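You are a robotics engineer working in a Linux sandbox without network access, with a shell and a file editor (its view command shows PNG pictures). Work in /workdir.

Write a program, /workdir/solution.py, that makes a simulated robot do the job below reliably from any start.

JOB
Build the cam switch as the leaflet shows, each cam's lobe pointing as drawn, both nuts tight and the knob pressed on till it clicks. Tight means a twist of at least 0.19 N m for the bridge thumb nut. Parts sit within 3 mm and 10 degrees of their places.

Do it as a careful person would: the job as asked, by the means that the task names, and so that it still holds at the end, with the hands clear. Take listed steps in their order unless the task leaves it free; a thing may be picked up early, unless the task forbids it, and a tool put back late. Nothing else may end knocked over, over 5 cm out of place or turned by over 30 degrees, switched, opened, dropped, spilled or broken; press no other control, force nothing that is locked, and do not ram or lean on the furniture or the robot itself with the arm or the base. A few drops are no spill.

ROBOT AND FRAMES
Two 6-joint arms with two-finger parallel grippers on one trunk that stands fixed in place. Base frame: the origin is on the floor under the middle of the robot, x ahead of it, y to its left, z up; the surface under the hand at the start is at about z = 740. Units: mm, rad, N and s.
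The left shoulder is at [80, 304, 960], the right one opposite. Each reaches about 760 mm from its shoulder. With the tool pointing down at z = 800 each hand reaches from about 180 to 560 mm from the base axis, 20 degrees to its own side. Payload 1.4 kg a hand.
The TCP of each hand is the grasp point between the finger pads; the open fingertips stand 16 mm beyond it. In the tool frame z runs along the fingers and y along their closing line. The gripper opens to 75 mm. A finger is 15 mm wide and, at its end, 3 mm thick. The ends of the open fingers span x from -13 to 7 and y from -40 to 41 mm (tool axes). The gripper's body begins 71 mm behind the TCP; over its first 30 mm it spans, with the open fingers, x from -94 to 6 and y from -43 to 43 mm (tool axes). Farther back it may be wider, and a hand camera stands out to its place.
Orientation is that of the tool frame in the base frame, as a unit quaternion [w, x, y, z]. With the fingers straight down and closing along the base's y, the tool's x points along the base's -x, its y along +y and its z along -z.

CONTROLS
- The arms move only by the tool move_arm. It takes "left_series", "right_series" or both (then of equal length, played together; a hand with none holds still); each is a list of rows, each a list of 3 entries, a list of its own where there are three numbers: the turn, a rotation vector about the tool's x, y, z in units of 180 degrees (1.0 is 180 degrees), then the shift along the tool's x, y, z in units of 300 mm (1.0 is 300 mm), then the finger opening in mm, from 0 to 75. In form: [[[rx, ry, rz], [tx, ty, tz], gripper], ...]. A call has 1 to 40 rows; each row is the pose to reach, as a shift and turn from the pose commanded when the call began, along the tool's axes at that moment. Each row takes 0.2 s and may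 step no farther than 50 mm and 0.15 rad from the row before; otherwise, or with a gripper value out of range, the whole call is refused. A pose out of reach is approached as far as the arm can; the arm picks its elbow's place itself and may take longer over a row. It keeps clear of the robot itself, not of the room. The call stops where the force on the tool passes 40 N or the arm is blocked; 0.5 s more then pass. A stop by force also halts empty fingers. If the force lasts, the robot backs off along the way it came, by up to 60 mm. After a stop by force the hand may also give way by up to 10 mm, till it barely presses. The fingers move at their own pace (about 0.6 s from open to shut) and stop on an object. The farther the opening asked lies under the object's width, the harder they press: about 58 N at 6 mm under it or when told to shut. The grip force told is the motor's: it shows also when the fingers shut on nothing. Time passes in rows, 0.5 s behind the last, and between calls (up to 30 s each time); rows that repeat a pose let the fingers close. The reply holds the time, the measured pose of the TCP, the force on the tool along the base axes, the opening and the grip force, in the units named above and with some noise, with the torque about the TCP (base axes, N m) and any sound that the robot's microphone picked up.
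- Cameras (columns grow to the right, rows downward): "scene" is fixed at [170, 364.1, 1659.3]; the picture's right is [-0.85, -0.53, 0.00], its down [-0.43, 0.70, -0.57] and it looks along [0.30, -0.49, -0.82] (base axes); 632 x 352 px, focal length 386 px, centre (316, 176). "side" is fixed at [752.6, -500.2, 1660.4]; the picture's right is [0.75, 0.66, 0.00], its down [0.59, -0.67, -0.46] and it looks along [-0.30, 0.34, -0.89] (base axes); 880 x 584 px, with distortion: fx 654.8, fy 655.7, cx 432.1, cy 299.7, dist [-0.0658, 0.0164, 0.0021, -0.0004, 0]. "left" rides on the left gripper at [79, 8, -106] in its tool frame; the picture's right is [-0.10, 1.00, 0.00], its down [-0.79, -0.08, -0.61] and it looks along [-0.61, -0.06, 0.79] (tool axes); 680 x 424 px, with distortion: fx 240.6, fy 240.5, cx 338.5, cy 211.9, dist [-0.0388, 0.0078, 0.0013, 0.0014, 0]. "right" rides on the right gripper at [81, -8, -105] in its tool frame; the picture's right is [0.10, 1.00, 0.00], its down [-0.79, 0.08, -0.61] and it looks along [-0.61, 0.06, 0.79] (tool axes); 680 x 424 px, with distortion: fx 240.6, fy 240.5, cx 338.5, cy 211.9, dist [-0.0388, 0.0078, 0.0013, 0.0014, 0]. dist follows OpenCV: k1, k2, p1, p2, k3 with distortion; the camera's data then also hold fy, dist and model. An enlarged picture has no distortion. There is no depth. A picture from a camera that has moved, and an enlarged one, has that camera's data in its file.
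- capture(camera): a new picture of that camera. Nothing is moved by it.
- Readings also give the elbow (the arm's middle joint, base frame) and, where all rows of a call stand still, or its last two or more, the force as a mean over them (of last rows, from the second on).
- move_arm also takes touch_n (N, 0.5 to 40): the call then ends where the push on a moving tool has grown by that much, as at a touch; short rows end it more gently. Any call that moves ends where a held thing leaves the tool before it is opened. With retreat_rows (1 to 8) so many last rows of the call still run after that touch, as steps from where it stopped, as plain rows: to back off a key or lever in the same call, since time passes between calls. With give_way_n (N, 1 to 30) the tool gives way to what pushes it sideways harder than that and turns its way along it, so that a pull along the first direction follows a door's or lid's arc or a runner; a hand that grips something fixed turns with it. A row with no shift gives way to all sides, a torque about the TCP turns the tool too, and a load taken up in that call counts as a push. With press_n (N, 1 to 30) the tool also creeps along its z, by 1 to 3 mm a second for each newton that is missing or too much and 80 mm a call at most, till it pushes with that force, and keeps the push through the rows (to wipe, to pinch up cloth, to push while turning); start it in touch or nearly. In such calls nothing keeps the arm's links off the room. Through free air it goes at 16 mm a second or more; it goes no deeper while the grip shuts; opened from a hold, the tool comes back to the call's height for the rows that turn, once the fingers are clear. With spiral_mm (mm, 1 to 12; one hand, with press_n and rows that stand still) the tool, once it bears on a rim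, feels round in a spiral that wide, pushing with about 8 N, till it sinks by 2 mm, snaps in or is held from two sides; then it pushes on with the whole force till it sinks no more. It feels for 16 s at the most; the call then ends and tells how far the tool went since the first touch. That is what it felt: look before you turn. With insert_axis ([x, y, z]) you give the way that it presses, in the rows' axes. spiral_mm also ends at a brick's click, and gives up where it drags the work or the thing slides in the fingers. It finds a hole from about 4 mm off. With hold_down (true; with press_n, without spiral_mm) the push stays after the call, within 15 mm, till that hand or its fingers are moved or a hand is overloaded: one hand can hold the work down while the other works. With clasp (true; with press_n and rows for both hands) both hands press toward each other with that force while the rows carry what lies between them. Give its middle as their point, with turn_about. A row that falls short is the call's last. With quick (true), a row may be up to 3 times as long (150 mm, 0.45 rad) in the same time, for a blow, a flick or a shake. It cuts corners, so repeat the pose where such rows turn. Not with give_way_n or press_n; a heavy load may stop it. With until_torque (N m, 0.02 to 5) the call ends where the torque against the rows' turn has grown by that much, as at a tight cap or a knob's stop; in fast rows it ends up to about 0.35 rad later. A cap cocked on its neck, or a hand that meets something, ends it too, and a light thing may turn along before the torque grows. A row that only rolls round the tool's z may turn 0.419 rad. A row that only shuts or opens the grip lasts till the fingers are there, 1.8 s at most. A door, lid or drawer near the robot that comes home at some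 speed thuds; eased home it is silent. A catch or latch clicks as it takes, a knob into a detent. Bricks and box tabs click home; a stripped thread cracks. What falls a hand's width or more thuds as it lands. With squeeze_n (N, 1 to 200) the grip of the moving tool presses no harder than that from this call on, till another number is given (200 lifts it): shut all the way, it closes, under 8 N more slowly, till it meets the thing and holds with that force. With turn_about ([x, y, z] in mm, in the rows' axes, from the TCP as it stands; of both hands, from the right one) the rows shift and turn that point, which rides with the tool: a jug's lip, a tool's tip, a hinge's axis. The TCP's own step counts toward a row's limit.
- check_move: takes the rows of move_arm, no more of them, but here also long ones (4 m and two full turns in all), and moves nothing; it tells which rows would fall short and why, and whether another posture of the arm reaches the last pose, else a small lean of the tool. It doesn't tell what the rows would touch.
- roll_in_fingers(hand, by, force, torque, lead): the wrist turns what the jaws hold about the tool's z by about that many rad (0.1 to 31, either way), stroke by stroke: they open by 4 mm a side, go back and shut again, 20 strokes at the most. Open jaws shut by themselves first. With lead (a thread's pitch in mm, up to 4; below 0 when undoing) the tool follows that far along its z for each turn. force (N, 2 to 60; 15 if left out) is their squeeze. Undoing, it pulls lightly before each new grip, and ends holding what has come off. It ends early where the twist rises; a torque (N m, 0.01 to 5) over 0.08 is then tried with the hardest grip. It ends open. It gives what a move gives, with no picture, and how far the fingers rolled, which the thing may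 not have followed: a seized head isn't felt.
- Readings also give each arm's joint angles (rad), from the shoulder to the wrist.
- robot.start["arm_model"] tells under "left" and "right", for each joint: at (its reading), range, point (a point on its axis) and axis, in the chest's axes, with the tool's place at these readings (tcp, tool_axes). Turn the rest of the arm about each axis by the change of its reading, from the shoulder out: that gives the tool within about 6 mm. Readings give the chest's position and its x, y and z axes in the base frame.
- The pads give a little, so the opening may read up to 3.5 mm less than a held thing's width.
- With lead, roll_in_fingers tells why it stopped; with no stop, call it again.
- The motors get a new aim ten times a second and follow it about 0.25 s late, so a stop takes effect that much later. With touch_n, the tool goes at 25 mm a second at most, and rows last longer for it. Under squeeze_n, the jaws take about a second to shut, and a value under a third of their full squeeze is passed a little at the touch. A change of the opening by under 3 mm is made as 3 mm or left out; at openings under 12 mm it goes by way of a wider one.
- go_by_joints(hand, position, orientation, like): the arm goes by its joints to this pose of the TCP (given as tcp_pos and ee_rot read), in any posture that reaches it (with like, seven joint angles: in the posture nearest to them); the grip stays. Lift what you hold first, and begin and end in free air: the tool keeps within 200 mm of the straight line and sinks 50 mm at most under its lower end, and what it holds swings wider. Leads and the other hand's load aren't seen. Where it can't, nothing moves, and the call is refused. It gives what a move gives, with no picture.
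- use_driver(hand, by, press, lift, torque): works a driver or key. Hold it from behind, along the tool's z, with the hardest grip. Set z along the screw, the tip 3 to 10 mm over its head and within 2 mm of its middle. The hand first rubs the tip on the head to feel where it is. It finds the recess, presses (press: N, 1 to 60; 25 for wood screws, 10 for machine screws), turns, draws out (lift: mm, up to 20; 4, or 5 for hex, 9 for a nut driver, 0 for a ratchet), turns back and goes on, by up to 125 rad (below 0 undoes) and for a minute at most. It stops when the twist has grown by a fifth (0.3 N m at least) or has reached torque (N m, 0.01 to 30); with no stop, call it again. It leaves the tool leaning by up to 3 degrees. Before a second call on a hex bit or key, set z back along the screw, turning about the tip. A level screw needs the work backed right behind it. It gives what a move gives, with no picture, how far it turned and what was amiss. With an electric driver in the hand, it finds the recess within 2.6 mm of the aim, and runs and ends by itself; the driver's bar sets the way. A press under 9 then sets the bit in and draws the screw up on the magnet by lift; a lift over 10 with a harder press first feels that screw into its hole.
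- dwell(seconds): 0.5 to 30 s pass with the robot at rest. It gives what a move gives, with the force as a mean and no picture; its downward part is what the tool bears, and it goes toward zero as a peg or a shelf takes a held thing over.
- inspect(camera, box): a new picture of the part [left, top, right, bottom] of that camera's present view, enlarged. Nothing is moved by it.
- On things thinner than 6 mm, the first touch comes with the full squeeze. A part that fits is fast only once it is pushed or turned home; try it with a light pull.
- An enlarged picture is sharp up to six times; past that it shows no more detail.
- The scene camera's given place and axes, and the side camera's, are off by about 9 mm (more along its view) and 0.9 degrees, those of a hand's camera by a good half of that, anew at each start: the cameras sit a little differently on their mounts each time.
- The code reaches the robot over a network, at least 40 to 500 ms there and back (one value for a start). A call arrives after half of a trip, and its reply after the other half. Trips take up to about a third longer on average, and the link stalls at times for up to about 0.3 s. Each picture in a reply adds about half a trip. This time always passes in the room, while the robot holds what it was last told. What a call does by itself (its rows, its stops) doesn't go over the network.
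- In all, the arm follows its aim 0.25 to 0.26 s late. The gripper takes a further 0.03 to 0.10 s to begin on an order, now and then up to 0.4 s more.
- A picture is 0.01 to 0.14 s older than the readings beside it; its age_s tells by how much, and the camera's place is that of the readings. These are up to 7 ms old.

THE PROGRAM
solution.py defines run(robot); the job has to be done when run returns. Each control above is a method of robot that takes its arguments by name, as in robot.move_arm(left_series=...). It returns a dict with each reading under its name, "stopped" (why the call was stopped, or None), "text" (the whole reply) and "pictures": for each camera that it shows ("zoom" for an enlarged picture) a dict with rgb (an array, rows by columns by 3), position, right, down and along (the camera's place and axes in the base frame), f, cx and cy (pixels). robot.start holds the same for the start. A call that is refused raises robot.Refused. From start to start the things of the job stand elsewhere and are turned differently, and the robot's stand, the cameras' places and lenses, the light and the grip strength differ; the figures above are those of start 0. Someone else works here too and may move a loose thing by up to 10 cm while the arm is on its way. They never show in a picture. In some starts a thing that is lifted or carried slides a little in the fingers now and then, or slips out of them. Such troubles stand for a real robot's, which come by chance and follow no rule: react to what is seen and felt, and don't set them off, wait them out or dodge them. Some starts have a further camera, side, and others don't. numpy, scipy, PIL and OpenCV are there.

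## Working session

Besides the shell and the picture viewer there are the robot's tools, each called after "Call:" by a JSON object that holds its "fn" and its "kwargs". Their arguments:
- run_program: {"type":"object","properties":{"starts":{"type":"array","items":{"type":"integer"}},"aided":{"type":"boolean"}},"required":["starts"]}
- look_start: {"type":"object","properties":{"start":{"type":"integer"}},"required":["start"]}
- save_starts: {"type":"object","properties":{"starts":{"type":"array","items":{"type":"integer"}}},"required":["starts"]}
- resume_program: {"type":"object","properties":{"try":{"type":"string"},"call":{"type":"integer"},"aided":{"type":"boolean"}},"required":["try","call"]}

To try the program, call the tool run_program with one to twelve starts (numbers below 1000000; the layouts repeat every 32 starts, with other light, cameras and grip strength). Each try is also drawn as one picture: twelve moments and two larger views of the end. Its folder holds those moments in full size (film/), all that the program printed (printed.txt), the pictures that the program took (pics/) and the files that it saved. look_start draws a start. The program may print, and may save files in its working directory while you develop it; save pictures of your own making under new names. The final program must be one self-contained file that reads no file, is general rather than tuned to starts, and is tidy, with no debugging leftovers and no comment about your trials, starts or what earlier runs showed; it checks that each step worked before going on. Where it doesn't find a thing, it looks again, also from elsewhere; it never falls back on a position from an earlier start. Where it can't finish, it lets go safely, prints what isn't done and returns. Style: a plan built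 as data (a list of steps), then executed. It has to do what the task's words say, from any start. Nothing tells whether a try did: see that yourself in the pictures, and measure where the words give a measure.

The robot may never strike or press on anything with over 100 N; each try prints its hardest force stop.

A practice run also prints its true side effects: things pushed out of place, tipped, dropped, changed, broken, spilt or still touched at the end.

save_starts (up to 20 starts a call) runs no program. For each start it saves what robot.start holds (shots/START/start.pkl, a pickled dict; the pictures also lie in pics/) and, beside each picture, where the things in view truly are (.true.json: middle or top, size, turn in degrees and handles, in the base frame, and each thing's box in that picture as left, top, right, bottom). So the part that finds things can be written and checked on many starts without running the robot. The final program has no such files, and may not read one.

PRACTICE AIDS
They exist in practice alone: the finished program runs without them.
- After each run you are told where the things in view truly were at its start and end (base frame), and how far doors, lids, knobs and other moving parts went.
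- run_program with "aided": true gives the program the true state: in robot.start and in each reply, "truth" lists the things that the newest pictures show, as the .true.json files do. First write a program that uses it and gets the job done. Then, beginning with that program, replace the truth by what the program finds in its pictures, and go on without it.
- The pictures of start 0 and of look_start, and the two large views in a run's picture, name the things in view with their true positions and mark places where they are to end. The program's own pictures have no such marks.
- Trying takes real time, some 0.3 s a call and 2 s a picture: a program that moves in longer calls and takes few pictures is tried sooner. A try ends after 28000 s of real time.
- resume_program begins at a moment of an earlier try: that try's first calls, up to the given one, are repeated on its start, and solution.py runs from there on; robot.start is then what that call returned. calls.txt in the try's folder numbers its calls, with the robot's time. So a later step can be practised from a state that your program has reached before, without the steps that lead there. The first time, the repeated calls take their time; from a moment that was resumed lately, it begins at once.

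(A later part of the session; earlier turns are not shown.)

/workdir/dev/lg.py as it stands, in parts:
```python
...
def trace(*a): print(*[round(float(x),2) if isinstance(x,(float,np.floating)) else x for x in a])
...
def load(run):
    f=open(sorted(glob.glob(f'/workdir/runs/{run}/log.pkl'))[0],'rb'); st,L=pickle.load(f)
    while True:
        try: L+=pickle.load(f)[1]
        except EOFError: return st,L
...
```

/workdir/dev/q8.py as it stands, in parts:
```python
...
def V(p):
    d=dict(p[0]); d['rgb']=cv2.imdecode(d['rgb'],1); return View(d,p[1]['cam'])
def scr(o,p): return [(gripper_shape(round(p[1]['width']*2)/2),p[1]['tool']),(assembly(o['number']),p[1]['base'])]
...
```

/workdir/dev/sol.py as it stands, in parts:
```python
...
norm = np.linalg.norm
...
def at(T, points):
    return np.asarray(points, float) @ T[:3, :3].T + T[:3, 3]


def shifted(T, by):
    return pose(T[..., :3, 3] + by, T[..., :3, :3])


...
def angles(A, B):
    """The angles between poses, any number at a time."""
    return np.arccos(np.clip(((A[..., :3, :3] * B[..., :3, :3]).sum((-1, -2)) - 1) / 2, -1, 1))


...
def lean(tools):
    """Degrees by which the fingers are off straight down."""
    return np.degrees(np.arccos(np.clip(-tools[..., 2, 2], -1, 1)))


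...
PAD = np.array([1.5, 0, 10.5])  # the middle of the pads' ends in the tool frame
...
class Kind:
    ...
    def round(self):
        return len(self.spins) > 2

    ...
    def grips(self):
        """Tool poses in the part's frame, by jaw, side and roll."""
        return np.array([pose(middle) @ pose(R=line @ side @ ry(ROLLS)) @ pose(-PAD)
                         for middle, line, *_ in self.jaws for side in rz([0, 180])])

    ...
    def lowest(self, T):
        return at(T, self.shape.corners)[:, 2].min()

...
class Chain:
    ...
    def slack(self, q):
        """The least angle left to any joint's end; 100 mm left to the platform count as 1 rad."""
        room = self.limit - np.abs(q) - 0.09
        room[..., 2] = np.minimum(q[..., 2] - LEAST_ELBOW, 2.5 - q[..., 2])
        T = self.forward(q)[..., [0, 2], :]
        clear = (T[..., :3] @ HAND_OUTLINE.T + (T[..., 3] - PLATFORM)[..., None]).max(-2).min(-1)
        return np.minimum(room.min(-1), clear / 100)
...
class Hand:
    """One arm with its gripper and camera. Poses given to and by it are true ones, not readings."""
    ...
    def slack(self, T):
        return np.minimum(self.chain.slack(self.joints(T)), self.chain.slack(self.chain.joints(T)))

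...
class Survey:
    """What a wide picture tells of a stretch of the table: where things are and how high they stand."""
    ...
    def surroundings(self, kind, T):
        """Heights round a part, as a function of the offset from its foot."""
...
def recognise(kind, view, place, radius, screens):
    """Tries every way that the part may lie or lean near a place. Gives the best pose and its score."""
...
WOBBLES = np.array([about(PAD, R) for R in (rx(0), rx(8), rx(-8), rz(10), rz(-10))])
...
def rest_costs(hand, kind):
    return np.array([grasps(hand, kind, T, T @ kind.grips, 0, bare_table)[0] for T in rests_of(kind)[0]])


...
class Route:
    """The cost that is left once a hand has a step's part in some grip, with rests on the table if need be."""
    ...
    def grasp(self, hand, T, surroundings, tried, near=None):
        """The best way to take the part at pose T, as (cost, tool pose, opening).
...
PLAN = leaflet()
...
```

```bash
cd /workdir; cat src/30_chain.py; cat src/60_find.py; cat src/90_plan.py
```

```text
# ---------------------------------------------------------------- arms

MOVING_JOINTS = [0, 1, 3, 4, 5, 6]
LEAST_ELBOW = np.radians(40)  # the readings stray far from the truth on a straighter arm
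PLATFORM = np.array([184, 866])  # the robot's own platform lies behind this x and under this z
HAND_OUTLINE = gripper_shape(50, True).samples(3, 40)


class Chain:
    """Closed-form kinematics. The joints are swing, shoulder, elbow, pitch, yaw and roll."""

    def __init__(self, start, side):
        model = start["arm_model"][side]
        chest = pose(start["chest position"], np.array(start["chest axes"]).T)
        upright = np.array([0, 0, 0, 0, np.pi / 2, 0])
        motion, points = chest, []
        for joint, angle in zip(MOVING_JOINTS, upright):
            point, axis = np.array(model["point"][joint]), unit(np.array(model["axis"][joint]))
            points.append(at(motion, point))
            motion = motion @ about(point, turn(axis * (angle - model["at"][joint])))
        swing, shoulder, elbow, pitch, yaw, roll = points
        wrist = np.array([roll[0], swing[1], yaw[2]])
        self.foot = np.array([swing[0], swing[1], 0])
        self.shoulder = (shoulder - self.foot)[[0, 2]]
        self.links = np.array([norm(elbow - shoulder), norm(pitch - elbow), wrist[2] - pitch[2]])
        self.crook = np.arctan2(elbow[0] - pitch[0], pitch[2] - elbow[2])
        self.tool = at(motion, model["tcp"]) - wrist
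        self.limit = np.abs(np.array(model["range"])[MOVING_JOINTS] - upright[:, None]).min(1)

    def forward(self, q):
        lean = np.cumsum(q[..., 1:4], -1) - [0, self.crook, 0]
        out, up = self.shoulder[0] + np.sin(lean) @ self.links, self.shoulder[1] + np.cos(lean) @ self.links
        R = spin(2, q[..., 0]) @ spin(1, lean[..., 2]) @ spin(0, q[..., 4]) @ spin(2, q[..., 5])
        wrist = np.stack([out * np.cos(q[..., 0]), out * np.sin(q[..., 0]), up], -1)
        return pose(self.foot + wrist + R @ self.tool, R)

    def stretch(self, q):
        return self.links[0] * np.sin(q[1]) + self.links[1] * np.sin(q[1] + q[2] - self.crook)

    def joints(self, T):
        """The joint angles for poses; beyond reach the elbow comes out straight."""
        x, y, z = np.moveaxis(T[..., :3, 3] - T[..., :3, :3] @ self.tool - self.foot, -1, 0)
        swing = np.arctan2(y, x)
        R = spin(2, -swing) @ T[..., :3, :3]
        lean = np.arctan2(R[..., 0, 2], R[..., 2, 2]) % (2 * np.pi)
        upper, fore, hand = self.links
        out = np.hypot(x, y) - self.shoulder[0] - hand * np.sin(lean)
        up = z - self.shoulder[1] - hand * np.cos(lean)
        bend = np.arccos(np.clip((out ** 2 + up ** 2 - upper ** 2 - fore ** 2) / (2 * upper * fore), -1, 1))
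        shoulder = np.arctan2(out, up) - np.arctan2(fore * np.sin(bend), upper + fore * np.cos(bend))
        elbow = bend + self.crook
        return np.stack([swing, shoulder, elbow, lean - shoulder - elbow,
                         -np.arcsin(np.clip(R[..., 1, 2], -1, 1)), np.arctan2(R[..., 1, 0], R[..., 1, 1])], -1)

    def slack(self, q):
        """The least angle left to any joint's end; 100 mm left to the platform count as 1 rad."""
        room = self.limit - np.abs(q) - 0.09
        room[..., 2] = np.minimum(q[..., 2] - LEAST_ELBOW, 2.5 - q[..., 2])
        T = self.forward(q)[..., [0, 2], :]
        clear = (T[..., :3] @ HAND_OUTLINE.T + (T[..., 3] - PLATFORM)[..., None]).max(-2).min(-1)
        return np.minimum(room.min(-1), clear / 100)
# ---------------------------------------------------------------- finding parts

CELL = 2.0
BOARD, CLUTTER = 8.0, 28.0  # heights of the boards, and the most that a loose thing reaches, over the table
LEAFLET_SLOPE = 2.2


def tones_of(view):
    red, green, blue = np.moveaxis(np.log(view.image + 6), -1, 0)
    return np.dstack([(red + green + blue) / 3, red - blue, green - (red + blue) / 2])


def silhouette(view, shape, T, grow=1):
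    mask = np.zeros(view.size[::-1], np.uint8)
    for corners in shape.pieces:
        local = at(inv(view.camera) @ T, corners)
        if local[:, 2].min() > 5:
            cv2.fillConvexPoly(mask, cv2.convexHull(view.project(local).round().astype(np.int32)), 1)
    return cv2.dilate(mask, np.ones((2 * grow + 1,) * 2, np.uint8)) > 0


class Survey:
    """What a wide picture tells of a stretch of the table: where things are and how high they stand."""

    def __init__(self, view, screens, middle):
        self.view, self.screens, self.middle = view, screens, middle
        self.origin = np.array([190, middle - 340])
        self.grid = self.origin + CELL * np.stack(np.mgrid[:295, :340], -1)
        self.hidden = np.any([silhouette(view, *screen, 3) for screen in screens], axis=0)
        tones = tones_of(view)
        self.table_tone = np.median(self.flat(tones, 0)[self.flat(~self.hidden, 0) > 0], axis=0)
        self.tones = tones - self.table_tone

    def flat(self, image, height):
        """The picture laid out on the grid as if all in it were at that height."""
        pixels = self.view.pixel(np.dstack([self.grid, np.full(self.grid.shape[:2], TABLE + height)]))
        return cv2.remap(image.astype(np.float32), pixels.astype(np.float32), None, cv2.INTER_LINEAR)

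    def spots(self, kind):
        """Places that have the kind's colour over about its area, the likeliest first."""
        alike = (norm((self.tones - kind.tone) / kind.tolerance, axis=-1) < 1.9) & ~self.hidden
        mask = ndimage.binary_fill_holes(ndimage.binary_closing(self.flat(alike, 13) > 0.5))
        mask = ndimage.binary_opening(mask, np.ones((4, 4)))
        (labels, count), depth = ndimage.label(mask), CELL * ndimage.distance_transform_edt(mask)
        spots = []
        for label in range(1, count + 1):
            cells, depths = self.grid[labels == label], depth[labels == label]
            share, place = len(cells) * CELL ** 2 / kind.area, cells[depths > 0.6 * depths.max()].mean(0)
            thin = np.log(8 / min(8, depths.max()))
            if 0.12 < share < 6 and place[0] < 700:
                spots.append((max(abs(np.log(share)), 0.5) + 2 * thin + place[0] / 500, np.r_[place, TABLE + 13]))
        return [place for _, place in sorted(spots, key=lambda spot: spot[0])]

    def outlines(self, kind):
        """Places where the edges of a long part are met, the best first. Bare metal has no colour to go by."""
        view, eye, fits, places = self.view, self.view.camera[:3, 3], [], []
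        turns = [yaw @ roll for yaw in rz(np.arange(0, 180, 5)) for roll in rx([0, -13, 13])]
        for x, y in product((330, 480, 620), (-150, 0, 150)):
            place = np.array([x, self.middle + y, TABLE + 13])
            guesses = search(kind.shape, [pose(place - R @ kind.middle, R) for R in turns], view,
                             95 * view.f / norm(place - eye), 1, self.screens)
            fits += [fit([(kind.shape, view)], T, (4, 3), self.screens, [30] * 3 + [12] * 3) for T in guesses[:4]]
        for T, score in sorted(fits, key=score_of, reverse=True):
            sight = at(T, kind.middle) - eye
            place = eye + sight * (TABLE + 13 - eye[2]) / sight[2]
            if score > 0.45 and place[0] < 690 and all(norm(place - other) > 25 for other in places):
                places.append(place)
        return places

    def places(self, kind):
        return self.outlines(kind)[:3] + self.spots(kind)[:3] if kind.long else self.spots(kind)[:6]

    def heights(self, without=None):
        """Heights over the table of the ground and of all that stands on it, leaving one (shape, pose) out."""
        bright, warm, green = np.moveaxis(cv2.blur(self.tones, (3, 3)), -1, 0)
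        contrast = bright - cv2.medianBlur(np.uint8(np.clip(bright * 100 + 128, 0, 255)), 61) / 100 + 1.28
        bare = (np.abs(green) < 0.07) & (warm > -0.1) & (warm < 0.24) & (bright > -0.6) & (contrast > -0.33)
        bare &= (contrast < 0.09) | ((warm > 0.1) & (bright < 0.38))
        unknown = self.hidden | (silhouette(self.view, *without, 3) if without else False)
        thing = ndimage.binary_closing(ndimage.binary_opening(~bare & ~unknown, np.ones((4, 4))), np.ones((7, 7)))
        bare &= ~ndimage.binary_dilation(thing, iterations=3)
        nearest = ndimage.distance_transform_edt(~bare | unknown, return_distances=False, return_indices=True)
        board = ndimage.binary_opening((warm > 0.075)[tuple(nearest)], np.ones((9, 9)))
        ground = BOARD * (self.flat(board, BOARD) > 0.5)
        top, standing = ground.copy(), np.ones(ground.shape, bool)
        for height in np.arange(4, CLUTTER + 1, 4):
            standing &= (height <= ground) | (self.flat(thing, height) > 0.5)
            top[standing] = np.maximum(top[standing], height)
        leaflet = ndimage.binary_closing((top > ground) & (self.grid[..., 0] > 660), np.ones((5, 5)))
        leaflet = ndimage.binary_opening(ndimage.binary_fill_holes(leaflet), np.ones((18, 18)))
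        return ground, top + LEAFLET_SLOPE * CELL * np.cumsum(np.maximum.accumulate(leaflet, 0), 0)

    def cells(self, points):
        index = ((points[..., :2] - self.origin) / CELL).round().astype(int)
        return tuple(np.moveaxis(np.clip(index, 0, np.array(self.grid.shape[:2]) - 1), -1, 0))

    def surroundings(self, kind, T):
        """Heights round a part, as a function of the offset from its foot."""
        ground, top = self.heights((kind.shape, T))
        eye, middle = self.view.camera[:3, 3], at(T, kind.middle)
        corners = at(T, kind.shape.corners)
        low = corners[corners[:, 2] < corners[:, 2].min() + 1]
        for support in (0, BOARD):
            place = eye + (middle - eye) * (TABLE + support - eye[2]) / (kind.lowest(T) - eye[2])
            if ground[self.cells(place + (low - middle) * 0.8)].mean() < 0.4 * BOARD:
                break
        top = ndimage.maximum_filter(top, 3) - support
        return lambda offsets: top[self.cells(place + offsets)]


def bare_table(offsets):
    return np.zeros(offsets.shape[:-1])


def has_colour(kind, view, T, table_tone):
    inner = at(T, kind.middle + 0.6 * (kind.shape.corners - kind.middle))
    pixels = view.pixel(inner)
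    x, y = pixels[view.inside(pixels)].round().astype(int).T
    return len(x) > 3 and norm((np.median(tones_of(view)[y, x], 0) - table_tone - kind.tone) / kind.tolerance) < 3.5


def recognise(kind, view, place, radius, screens):
    """Tries every way that the part may lie or lean near a place. Gives the best pose and its score."""
    scale = view.f / norm(place - view.camera[:3, 3])
    angles = np.radians([10] if kind.long else [20, 38])
    leans = [turn(angle * np.r_[way, 0]) for angle in angles for way in ring(1, 8)]
    yaws = rz(np.arange(0, 360, 4 if kind.long else 12))
    headings = yaws[:1] if kind.round else yaws
    groups = [(0, headings), (0.02, [a @ b for a in leans for b in headings])]  # (doubt, turns)
    groups += [(0.03 if face[2, 2] < -0.9 else 0.05, yaws @ face) for face, _ in kind.faces[1:]]
    found = []
    for doubt, turns in groups:
        guesses = [pose(place - R @ kind.middle, R) for R in turns]
        for T in search(kind.shape, guesses, view, radius * scale, max(2, round(scale / 1.7)), screens)[:4]:
            T, score = kind.fit(view, T, (9, 5, 3, 3), screens, [30] * 3 + [12] * 3)
            found.append((T, min(score, view.least_met(kind.shape, T, screens) + 0.15) - doubt))
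        if max([score for _, score in found], default=0) > 0.8:
            break
    return max(found, key=score_of, default=(None, 0))


# ---------------------------------------------------------------- the plan

@dataclass(frozen=True, eq=False)
class Step:
    kind: Kind
    seat: np.ndarray  # the part's pose on the finished base
    tip: float  # the height of the posts that it goes over
    play: float  # how far off it may be when it meets them
    finish: object  # what is done once it is on them
    stop: float = 0.0  # how high over its seat it comes to rest by itself

    @property
    def travel(self):
        return self.tip - self.seat[2, 3]

    @property
    def most_drop(self):
        return min(self.travel - 6, 40)


def leaflet():
    """The steps as the leaflet shows them. The lobes' headings count from the base's x."""
    steps = []
    for row, (cam, lobe) in enumerate([(RED_CAM, 90), (YELLOW_CAM, -90), (BLUE_CAM, 0), (WHITE_CAM, -90)]):
        height = 12.2 + row * 15.2
        steps += [Step(BARRIER, pose([*PIN_CENTRE, height]), PIN_TIP, 0.6, Builder.settle),
                  Step(SWITCH, pose([*PIN_CENTRE, height + 5.15]), PIN_TIP, 0.6, Builder.settle),
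                  Step(cam, pose([*SHAFT, 13.2 + row * 15.3], rz(lobe)), SHAFT_TIP, 1.3, Builder.settle)]
    steps.append(Step(BRIDGE, pose([0, 0, SHOULDER]), STUD_TIP, 1.0, Builder.settle))
    steps += [Step(NUT, pose([*stud, SHOULDER + 7.7]), STUD_TIP, 0.9, Builder.screw_home, 6.0) for stud in STUDS]
    steps.append(Step(KNOB, pose([*SHAFT, SHOULDER + 8.15]), SHAFT_TIP, 0.7, Builder.press_home, 1.2))
    return steps


PLAN = leaflet()


def run(robot):
    Builder(robot).build()
```

```bash
cd /workdir; cat dev/f1.py dev/lg.py; python3 dev/f1.py 037_start116 660 675 677 681 690 694 706 710 715; sed -n '1,200p' src/25_shapes.py | grep -n -A14 "def bridge_shape\|def gripper_shape"
```

```text
# sheet of pictures by call number: f1.py RUN n1 n2 ...
from lg import *
st,L=load(sys.argv[1]); ns=list(map(int,sys.argv[2:]))
P=[(e[3]['n'],e) for e in L if e[1] in('inspect','capture')]
ims=[];lab=[]
for n in ns:
    k,e=min(P,key=lambda p:abs(p[0]-n)); ims.append(np.ascontiguousarray(pic(e)['rgb'][::-1,::-1,::-1])); lab.append(k)
sheet(ims,3 if len(ims)>4 else 2,0.75 if len(ims)>4 else 1,labels=lab)
import pickle,cv2,numpy as np,glob,sys
sys.path.insert(0,'/workdir/dev')
from sol import *
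np.set_printoptions(precision=2,suppress=True,linewidth=200)
def trace(*a): print(*[round(float(x),2) if isinstance(x,(float,np.floating)) else x for x in a])
import sol; sol.trace=trace
def load(run):
    f=open(sorted(glob.glob(f'/workdir/runs/{run}/log.pkl'))[0],'rb'); st,L=pickle.load(f)
    while True:
        try: L+=pickle.load(f)[1]
        except EOFError: return st,L
def pic(e):
    p=dict(list(e[3]['pictures'].values())[0]); p['rgb']=cv2.imdecode(p['rgb'],1); return p
def sheet(ims,cols,scale=1,out='/workdir/v/m.png',labels=None):
    ims=[cv2.resize(i,None,fx=scale,fy=scale,interpolation=cv2.INTER_AREA if scale<1 else cv2.INTER_CUBIC) for i in ims]
    w=max(i.shape[1] for i in ims);h=max(i.shape[0] for i in ims)
    M=np.zeros((h*((len(ims)+cols-1)//cols),w*cols,3),np.uint8)
    for k,i in enumerate(ims):
        i=i.copy(); cv2.putText(i,str(labels[k] if labels else k),(3,14),0,0.5,(255,0,255),1)
        M[(k//cols)*h:(k//cols)*h+i.shape[0],(k%cols)*w:(k%cols)*w+i.shape[1]]=i
    cv2.imwrite(out,M)
def draw(view,items,r=12):
    im=np.ascontiguousarray(view.rgb[...,::-1])
    for k,it in enumerate(items):
        P,W,u,n=view.visible(*it)
        for p in u: cv2.circle(im,tuple(np.round(p*16).astype(int)),r,[(0,255,0),(255,0,255),(0,255,255)][k%3],-1,cv2.LINE_AA,4)
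    return im
def extra(r): return [l for l in r.get('text','').split('\n') if not l.startswith(('clock','left_','right_','chest ')) and 'allow a turn' not in l]
86:def bridge_shape():
87-    shape = Shape()
88-    shape.prism(level(rect(135.7, 29.7), 0), level(rect(135.7, 29.7), 7.7), (1, 0.5, 0.6), (18, 2))
89-    for hole, z in product(STUDS + [SHAFT], (0, 7.7)):
90-        shape.circle(hole, z, 3.6, 1.2, 12)
91-    return shape
92-
93-
94-def nut_shape():
95-    shape = Shape()
96-    shape.cone(AXIS, 0, 7.33, 0.55, 7.89)
97-    shape.cone(AXIS, 0.55, 7.89, 4.95, 7.89, 1, 3)
98-    shape.cone(AXIS, 4.95, 12, 5.65, 12.69)
99-    shape.cone(AXIS, 5.65, 12.69, 14.35, 12.69, 1, 5)
100-    shape.cone(AXIS, 14.35, 12.69, 15, 12)
--
120:def gripper_shape(opening, with_camera=False):
121-    """Fingers and body in the tool frame; the edges are those that the hand's camera sees."""
122-    shape = Shape()
123-    sections = [(16, -5, 3), (-11.4, -31.5, 7.1), (-36, -55, 17), (-52, -94, 23), (-71, -94, 30)]  # z, back, thickness
124-    for side in (-1, 1):
125-        def on(x, depth, z):
126-            return x, side * (opening / 2 + depth), z
127-        for pair in zip(sections, sections[1:]):
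128-            shape.solid([on(x, depth, z) for z, back, thick in pair for x in (back, 7) for depth in (0, thick)])
129-        shape.line(on(7, 3.04, 13.5), on(7, 7.08, -9.44), 1, 12)
130-        shape.line(on(7, 7.08, -11.44), on(7.42, 16.58, -35), 1, 12)
131-        shape.line(on(6.4, 0.5, 15.4), on(6.4, 2, 15.4), 2, 3)
132-        shape.line(on(3, 0.1, 14.56), on(-0.95, 0.1, 14.56), opening > 45, 6)
133-        shape.line(on(-4.95, 0.1, 14), on(-22, 0.1, -5), opening > 45, 12)
134-    shape.solid(level(rect(100, 86, (-44, 0)), -71), level(rect(100, 86, (-44, 0)), -170))
```

View /workdir/v/m.png

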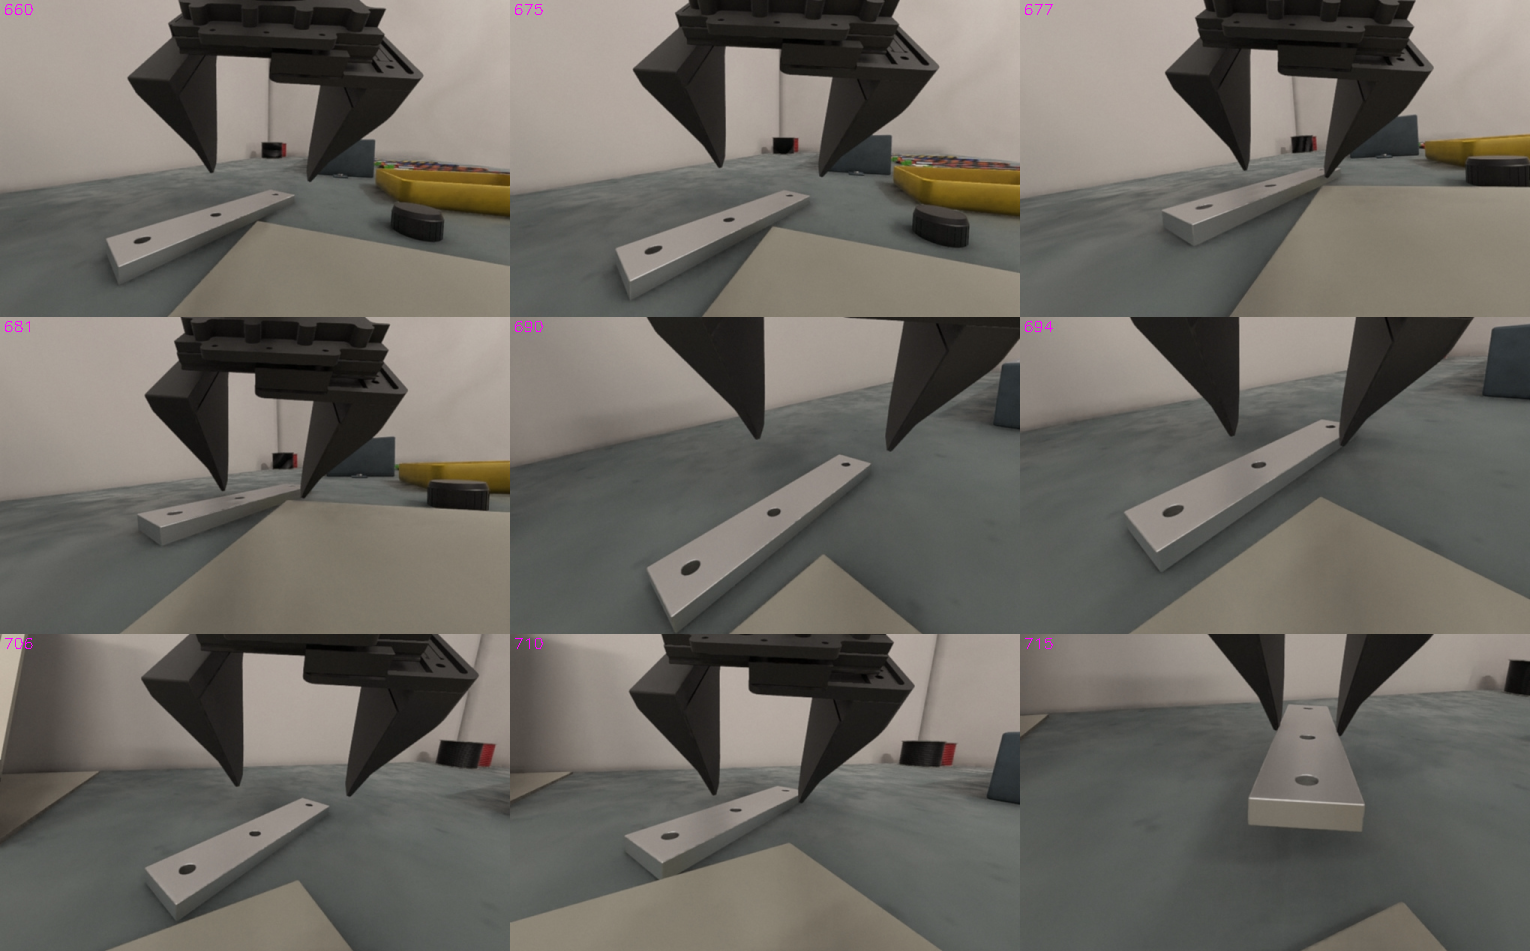

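```bash
cd /workdir; ls -t dev | head -40; cat dev/sol.py | head -20; cat dev/build.sh; cat dev/rec.py; ls -d runs/*start20 runs/*start52 runs/*start84 runs/*start116; cat dev/mkres.py 2>/dev/null
```

```text
sol.py
src_037
final_037.py
q11.py
q10.py
final_036.py
src_036
q9.py
spots_1.pkl
spots_0.pkl
q8.py
spots.pkl
q7.py
q6.py
q5.py
q4.py
q3.py
q2.py
q1.py
final.py
p3.py
src_035
h13.py
p2.py
x_main.py
x_exp.py
x_res.py
src_033
g2.py
p1.py
x_lim.py
h22.py
e5.py
e4.py
e3.py
src_031
h21.py
h20.py
h19.py
bridges.pkl
"""Builds the cam switch with the two hand cameras as its only eyes.

Parts are found by fitting their edges, taken with a grip that also suits their seat (by way of
a rest on the table where no such grip is in reach), measured in the hand and steered onto their
posts by sight. Lengths are in mm; poses are 4 x 4 matrices; angles are in rad unless a name or
a helper (rx, ry, rz) says degrees.
"""
from dataclasses import dataclass
from functools import cache, cached_property
from itertools import combinations, product

import cv2
import numpy as np
from scipy import ndimage
from scipy.optimize import least_squares
from scipy.spatial import ConvexHull
from scipy.spatial.transform import Rotation

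TABLE = 740.0
UP = np.array([0.0, 0.0, 1.0])
#!/bin/bash
cd /workdir; cat src/*.py > dev/sol.py; cat dev/sol.py "$@" > solution.py; python3 -c "import ast;ast.parse(open('solution.py').read())"

# ======== dev only
import pickle, time, traceback
np.set_printoptions(precision=2,suppress=True,linewidth=220)
class Rec:
    def __init__(s,robot): s.r=robot; s.start=robot.start; s.Refused=robot.Refused; s.log=[]; s.tag=''; s.n=0; s.clock=0; s.saved=False
    def __getattr__(s,n):
        def f(**kw):
            r=getattr(s.r,n)(**kw); d=dict(r); s.n+=1; s.clock=r.get('clock',s.clock); d['n']=s.n
            d['pictures']={c:{k:(cv2.imencode('.jpg',v,[1,96,cv2.IMWRITE_JPEG_SAMPLING_FACTOR,cv2.IMWRITE_JPEG_SAMPLING_FACTOR_444])[1] if k=='rgb' else v) for k,v in p.items()} for c,p in r.get('pictures',{}).items()}
            s.log.append((s.tag,n,kw,d)); return r
        return f
    def note(s,**kw): s.log.append((s.tag,'note',kw,{'n':s.n}))
    def save(s):
        with open('log.pkl','ab') as f: pickle.dump((None if s.saved else s.start,s.log),f)
        s.saved=True; s.log=[]
def run(robot):
    robot=Rec(robot); REC.append(robot); t=time.time()
    try: main(robot)
    except Exception: traceback.print_exc(file=__import__('sys').stdout)
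    finally: robot.save(); print('real',round(time.time()-t),'cpu',round(time.process_time()),'MB',__import__('resource').getrusage(0).ru_maxrss//1024)
def trace(*a):
    with open('trace.txt','a') as f: print(f'[{REC[0].n if REC else 0} {REC[0].clock if REC else 0:.0f}]',*[round(float(x),2) if isinstance(x,(float,np.floating)) else x for x in a],file=f)
REC=[]
_send=Hand.send
def _logged(self,aims,openings=None,**o):
    q0=self.q; ok=_send(self,aims,openings,**o)
    if REC: REC[0].note(send=self.side,q0=q0,aims=np.array(aims),q1=self.q,ok=ok,tool=self.tool)
    return ok
Hand.send=_logged
_look=Hand.look
def _looked(self,points):
    v=_look(self,points)
    if REC: REC[0].note(look=self.side,cam=v.camera,tool=self.tool,width=self.width,base=self.base,grip=self.grip)
    return v
Hand.look=_looked
runs/018_start20
runs/031_start52
runs/033_start84
runs/037_start116
# mkres.py RUN:N ... -> dev/x_res.py (state after call N; N=sK means start of step K)
from lg import *
import base64,zlib
items=[]
for a in sys.argv[1:]:
    run,n=a.split(':'); st,L=load(run)
    S=[(e[3]['n'],e[2]['state']) for e in L if e[1]=='note' and 'state' in e[2]]
    if n[0]=='s': n=[k for k,s in S if s['number']==int(n[1:])][0]
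    n=int(n); near=[k for k,s in S if abs(k-n)<8]
    assert n in near,near
    state=[s for k,s in S if k==n][-1]
    r=[e[3] for e in L if e[1]!='note' and e[3]['n']==n][0]
    sig=np.r_[r['left_tcp_pos'],r['right_tcp_pos']] if 'left_tcp_pos' in r else np.tile(r['pictures']['zoom']['position'],2)
    st=dict(st); st['pictures']={c:{**p,'rgb':p['rgb'].shape} for c,p in st['pictures'].items() if c in('left','right')}
    last=[e[3] for e in L if e[1]!='note' and e[3]['n']<=n and 'left_tcp_pos' in e[3]][-1]
    sig=np.r_[last['left_tcp_pos'],last['right_tcp_pos']]
    for h in state['hands']: h.setdefault('reply',{k:v for k,v in last.items() if k!='pictures'})
    items.append((sig,n,st,state)); print(run,n,'step',state['number'])
open('/workdir/dev/x_res.py','w').write('RES=%r\n'%base64.b64encode(zlib.compress(pickle.dumps(items))).decode())
```

```bash
cd /workdir; for f in q6 q7 q8 q9 q10; do [ -f dev/$f.py ] && { echo "## $f"; cat dev/$f.py; }; done; grep -h "fetch" runs/03[3-7]_start*/trace.txt | awk '{print $4}' | sort | uniq -c; grep -h TROUBLE runs/03[3-7]_start*/trace.txt | sed 's/^\[[^]]*\] //' | sort | uniq -c | sort -rn
```

```text
## q6
from lg import *
import json
def view(run,n):
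    f=f'/workdir/runs/{run}/pics/{n:03d}_zoom'; j=json.load(open(f+'.json')); j['rgb']=cv2.imread(f+'.png')[...,::-1]
    return View(j,camera_pose(j))
if __name__=='__main__':
  ims=[]
  for n in (1070,1075,1077,1084,1086,1093,1095,1101,1103,1109,1111,1113):
    v=view('036_start86',n); eye=v.camera[:3,3]; r=v.ray(v.size/2); place=eye+r*(TABLE+13-eye[2])/r[2]
    T,s=recognise(KNOB,v,place,6+KNOB.radius/2 if n not in (1077,1086,1095,1103,1111) else 22,[])
    print(n,'eye',eye.round(),'place',place.round(),'found',at(T,KNOB.middle).round(),'axis',T[:3,2],round(s,2),v.size,v.centre,v.f)
    im=draw(v,[(KNOB.shape,T)],24); cv2.drawMarker(im,tuple((v.size//2).tolist()),(0,0,255)); ims.append(cv2.resize(im,(460,287)))
  sheet(ims,3)
## q7
# collect surveys and close looks from the logs
from lg import *
import re,os
out=[]
for d in sorted(glob.glob('/workdir/runs/03[35]*')):
    run=os.path.basename(d); st,L=load(run); lines=open(d+'/trace.txt').read().split('\n')
    looks={}
    for i,e in enumerate(L):
        if e[1]=='note' and 'look' in e[2]: looks[e[3]['n']]=(L[i-1],e)
    for i,l in enumerate(lines):
        m=re.match(r'\[(\d+) \d+\] spot (.*) \[(.*)\] (\S+) (\S+)',l)
        if not m: continue
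        n=int(m[1]); place=np.array(m[3].split(),float)
        k=n
        while any(x.startswith(f'[{k} ') and ' spot ' in x for x in lines): k-=1
        nxt=lines[i+1:i+16]; fetched=' fetch ' in nxt[0] and any(' closed ' in x for x in nxt) and not any('TROUBLE' in x for x in nxt[:5])
        out.append(dict(run=run,n=n,number=int(looks[n][1][0][1:]),place=place,score=float(m[4]),ok=m[5],fetched=fetched,close=(looks[n][0][3]['pictures']['zoom'],looks[n][1][2]),k=k,wide=(looks[k][0][3]['pictures']['zoom'],looks[k][1][2])))
pickle.dump(out,open('spots.pkl','wb')); print(len(out),sum(o['fetched'] for o in out))
## q8
from lg import *
def V(p):
    d=dict(p[0]); d['rgb']=cv2.imdecode(d['rgb'],1); return View(d,p[1]['cam'])
def scr(o,p): return [(gripper_shape(round(p[1]['width']*2)/2),p[1]['tool']),(assembly(o['number']),p[1]['base'])]
if __name__=='__main__':
  S=pickle.load(open('spots.pkl','rb')); part=int(sys.argv[1]); out={}
  for i,o in list(enumerate(S))[part::2]:
    kind=PLAN[o['number']].kind; v=V(o['close']); w=V(o['wide'])
    sv=Survey(w,scr(o,o['wide']),w.camera[1,3]); T,s=recognise(kind,v,o['place'],6+kind.radius/2,scr(o,o['close']))
    out[i]=(T,s,sv.table_tone)
  pickle.dump(out,open(f'spots_{part}.pkl','wb'))
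## q9
from q8 import *
S=pickle.load(open('spots.pkl','rb')); R=pickle.load(open('spots_0.pkl','rb'))|pickle.load(open('spots_1.pkl','rb'))
def tone(kind,view,T,table):
    inner=at(T,kind.middle+0.6*(kind.shape.corners-kind.middle)); px=view.pixel(inner); x,y=px[view.inside(px)].round().astype(int).T
    return np.median(tones_of(view)[y,x],0)-table
def weakest(kind,view,T,screens):
    import scipy.linalg as sl
    P,w,px,n=view.visible(kind.shape,T,screens); off,sure=view.edges_near(px,n,3); met=(sure*np.exp(-off**2/2)).max(1)
    return sl.eigh((n*(w*met)[:,None]).T@n,(n*w[:,None]).T@n)[0][0]
if __name__=='__main__':
  rows={}
  for i,o in enumerate(S):
    T,s,table=R[i]; kind=PLAN[o['number']].kind
    if T is None or s<0.3: continue
    v=V(o['close']); t=tone(kind,v,T,table); a=norm((t-kind.tone)/kind.tolerance); b=norm(t/kind.tolerance)
    rows.setdefault(kind.name,[]).append((o['fetched'],s,a,b,weakest(kind,v,T,scr(o,o['close'])),t[0],o['run'],o['n']))
  for k,r in rows.items():
    g=[x for x in r if x[0]]; A=np.array([x[1:6] for x in g]); print(k,len(g),'min',A.min(0),'max',A.max(0),'worst ratio',np.sort(A[:,1]/A[:,2])[-3:],'weakest',np.sort(A[:,3])[:4])
    for x in r:
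        if not x[0] and x[1]>0.42 and x[2]<3.5: print('    other',np.array(x[1:6]),x[6:])
## q10
from q8 import *
S=pickle.load(open('spots.pkl','rb')); R=pickle.load(open('spots_0.pkl','rb'))|pickle.load(open('spots_1.pkl','rb'))
part=int(sys.argv[1]); D={}
for i,o in list(enumerate(S))[part::2]:
    T,s,_=R[i]; kind=PLAN[o['number']].kind
    if T is None or s<0.5: continue
    v=V(o['close']); w=V(o['wide']); sv=Survey(w,scr(o,o['wide']),w.camera[1,3]); P=sv.spots(kind)
    eye=w.camera[:3,3]; m=at(T,kind.middle); true=eye+(m-eye)*(753-eye[2])/(m[2]-eye[2])
    place=o['place'] if kind.long or not P else min(P,key=lambda p:norm(p-o['place']))
    T2,s2=recognise(kind,v,place,6+kind.radius/2,scr(o,o['close']))
    D.setdefault(kind.name,[]).append((norm(o['place']-true),norm(place-true)))
    d=norm(at(T2,kind.middle)-m); a=degrees_between(T2[:3,2],T[:3,2])
    if abs(s2-s)>0.04 or d>5 or 8<a<172: print(o['run'],o['n'],kind.name,o['fetched'],'old',round(s,2),'new',round(s2,2),'d',round(d,1),'a',round(a),np.round(D[kind.name][-1]))
for k,d in D.items(): print(k,len(d),np.mean(d,0),np.max(d,0))
    168 barrier
     53 blue
    109 bridge
     45 knob
     48 red
    225 switch
    110 thumb
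     57 white
     72 yellow
     28 TROUBLE there is no room to take the bridge
      8 TROUBLE the switch cannot be made out in the hand
      7 TROUBLE the left arm was stopped on its way
      5 TROUBLE the switch is no longer where it was seen
      5 TROUBLE the bridge cannot be made out in the hand
      4 TROUBLE the base is not where it was
      3 TROUBLE the thumb nut is no longer where it was seen
      3 TROUBLE the switch does not go over its posts
      3 TROUBLE a place is out of the right arm's reach
      2 TROUBLE the thumb nut lies otherwise than it seemed
      2 TROUBLE the right arm was stopped on its way
      2 TROUBLE the knob is no longer where it was seen
      2 TROUBLE the fingers missed the bridge
      2 TROUBLE the bridge is no longer where it was seen
      1 TROUBLE there is no room to take the switch
      1 TROUBLE the white cam is no longer where it was seen
      1 TROUBLE the bridge has slipped out
      1 TROUBLE the bridge has slid in the fingers
      1 TROUBLE a place is out of the left arm's reach
```

```bash
cd /workdir/dev; cat x_main.py | head -40; cat > q12.py <<'E'
# collect all fetches (survey, close look, state) from the logs
from lg import *
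import re,os
out=[]
for d in sorted(glob.glob('/workdir/runs/03[357]*')+['/workdir/runs/031_start52']):
    run=os.path.basename(d); st,L=load(run); lines=open(d+'/trace.txt').read().split('\n')
    looks={}
    for i,e in enumerate(L):
        if e[1]=='note' and 'look' in e[2]: looks[e[3]['n']]=(L[i-1],e)
    states=[(e[3]['n'],e[2]['state']) for e in L if e[1]=='note' and 'state' in e[2]]
    st=dict(st); st['pictures']={c:{**p,'rgb':p['rgb'].shape} for c,p in st['pictures'].items() if c in('left','right')}
    seen=0
    for i,l in enumerate(lines):
        m=re.match(r'\[(\d+) \d+\] spot (.*) \[(.*)\] (\S+) (\S+)',l)
        if not m or ' fetch ' not in lines[i+1]: continue
        n=int(m[1]); place=np.array(m[3].split(),float); k=n
        if run.endswith('116') and 550<n<668: continue
        while any(x.startswith(f'[{k} ') and ' spot ' in x for x in lines): k-=1
        nxt=[]
        for x in lines[i+2:i+30]:
            if ' spot ' in x or ' route ' in x: break
            nxt.append(x)
        state=[s for j,s in states if j<=n][-1]
        for h in state['hands']: h.pop('reply',None)
        out.append(dict(run=run,n=n,number=int(looks[n][1][0][1:]),place=place,line=lines[i+1],nxt=nxt,st=st,state=state,close=(looks[n][0][3]['pictures']['zoom'],looks[n][1][2]),wide=(looks[k][0][3]['pictures']['zoom'],looks[k][1][2])))
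from q8 import V,scr
for o in out:
    kind=PLAN[o['number']].kind
    o['T']=recognise(kind,V(o['close']),o['place'],6+kind.radius/2,scr(o,o['close']))[0]; del o['close']
pickle.dump(out,open('fetches.pkl','wb')); print(len(out))
E
time python3 q12.py
```

```text
def state_of(b): return dict(number=b.number,hands=[{k:v for k,v in vars(h).items() if k not in('robot','chain','lens','reply')}|{'reply':{k:v for k,v in h.reply.items() if k not in('pictures','arm_model')}} for h in b.hands],
    more={k:v for k,v in vars(b).items() if k not in('robot','setbacks','hands','route','number','placer')},placer=b.placer and b.hands.index(b.placer))
BUILDER=[]
def note_state(**kw):
    if BUILDER: REC[0].note(state=state_of(BUILDER[0])|kw,**kw)
_do=Builder.do_step
class Done(BaseException): pass
def _stepped(self,*a):
    r=REC[0]; note_state(step=self.number); r.tag=f's{self.number}'; trace('=== step',self.number,self.kind.name)
    if self.number>=LIMIT: raise Done
    _do(self,*a); r.save()
Builder.do_step=_stepped
_fol=Hand.follow
def _followed(self,*a,**k):
    _fol(self,*a,**k); note_state(midstep=True)
KEEP=[]
_att=Builder.attempt
def _attempt(self,a):
    if KEEP and (k:=KEEP.pop()): self.rest,self.last_seen,self.placer=k
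    return _att(self,a)
Builder.attempt=_attempt
Hand.follow=_followed
def signature(r):
    return np.array(r['left_tcp_pos']+r['right_tcp_pos'] if isinstance(r.get('left_tcp_pos'),list) else np.r_[r['left_tcp_pos'],r['right_tcp_pos']]) if 'left_tcp_pos' in r else np.tile(r['pictures']['zoom']['position'],2)
RES=None; EXPERIMENT=None
def main(robot):
    global calibrate
    robot.tag='calib'
    if 'arm_model' not in robot.start or (RES and robot.start.get('clock')!=0):
        import base64,zlib
        items=pickle.loads(zlib.decompress(base64.b64decode(RES)))
        sig,n,start,state=min(items,key=lambda it:norm(it[0]-signature(robot.start)))
        print('resumed at',n,'sig miss',norm(sig-signature(robot.start)))
        for p in start['pictures'].values(): p['rgb']=np.zeros(p['rgb'],np.uint8)
        robot.start=start; robot.n=n
        b=Builder(robot); b.number=state['number']; vars(b).update(state.get('more',{}))
        for h,s in zip(b.hands,state['hands']): vars(h).update(s)
        calibrate=lambda *a:None
        if state.get('placer') is not None: b.placer=b.hands[state['placer']]
        KEEP.append((b.rest,b.last_seen,b.placer) if state.get('midstep') else None)
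667
real	7m44.576s
user	6m56.158s
sys	0m4.247s
```

```bash
cd /workdir/dev; cat > q13.py <<'E'
# replay the grasp choices: q13.py OUT PART [kind]
from q8 import *
F=pickle.load(open('fetches.pkl','rb'))
class R0:
    def __init__(s,st): s.start=st
H={};RT={}
def setup(o):
    if o['run'] not in H:
        H.clear(); RT.clear(); rest_costs.cache_clear(); H[o['run']]=[Hand(R0(o['st']),s) for s in('left','right')]
    hands=H[o['run']]
    for h,s in zip(hands,o['state']['hands']): vars(h).update(s)
    if o['number'] not in RT: RT[o['number']]=Route(hands,o['number'])
    kind=PLAN[o['number']].kind; w=V(o['wide'])
    return hands,RT[o['number']],kind,Survey(w,scr(o,o['wide']),w.camera[1,3]).surroundings(kind,o['T'])
def which(kind,T,tool):
    tools=(T@kind.spins)[:,None,None,None]@kind.grips@WOBBLES[:,None,None]
    d=norm((tools@[*PAD,1])[...,:3]-at(tool,PAD),axis=-1)/100+angles(tools,tool)
    i=np.unravel_index(d.argmin(),d.shape); return i[1],i[2]//2,(at(tool,PAD)-at(tools[i],PAD))[2]
def best(o,shift=np.zeros(3),su=None):
    hands,route,kind,sur=su or setup(o); T=shifted(o['T'],shift)
    hand,c,tool,op=min([(h,*route.grasp(h,T,sur,[])) for h in hands],key=lambda x:x[1])
    w,j,lift=which(kind,T,tool)
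    return dict(side=hand.side,cost=round(float(c),2),wob=int(w),jaw=int(j),lift=round(float(lift),1),lean=round(float(lean(tool))),slack=round(float(hand.slack(tool)),2),cam=round(float((tool@hand.mount)[2,3]-kind.lowest(T))))
if __name__=='__main__':
    runs=sorted({o['run'] for o in F})[int(sys.argv[2])::2]; out={}
    for i,o in enumerate(F):
        if o['run'] in runs and o['T'] is not None and (len(sys.argv)<4 or PLAN[o['number']].kind.name==sys.argv[3]): out[i]=best(o)
    pickle.dump(out,open(f'{sys.argv[1]}_{sys.argv[2]}.pkl','wb'))
E
export OMP_NUM_THREADS=1 OPENBLAS_NUM_THREADS=1; (python3 q13.py ga 0 & python3 q13.py ga 1; wait) 2>&1 | tail
```

```text
Still running in the background as job /tmp/bash_jobs.1000/ab59a673ebee (pid 12676).
```

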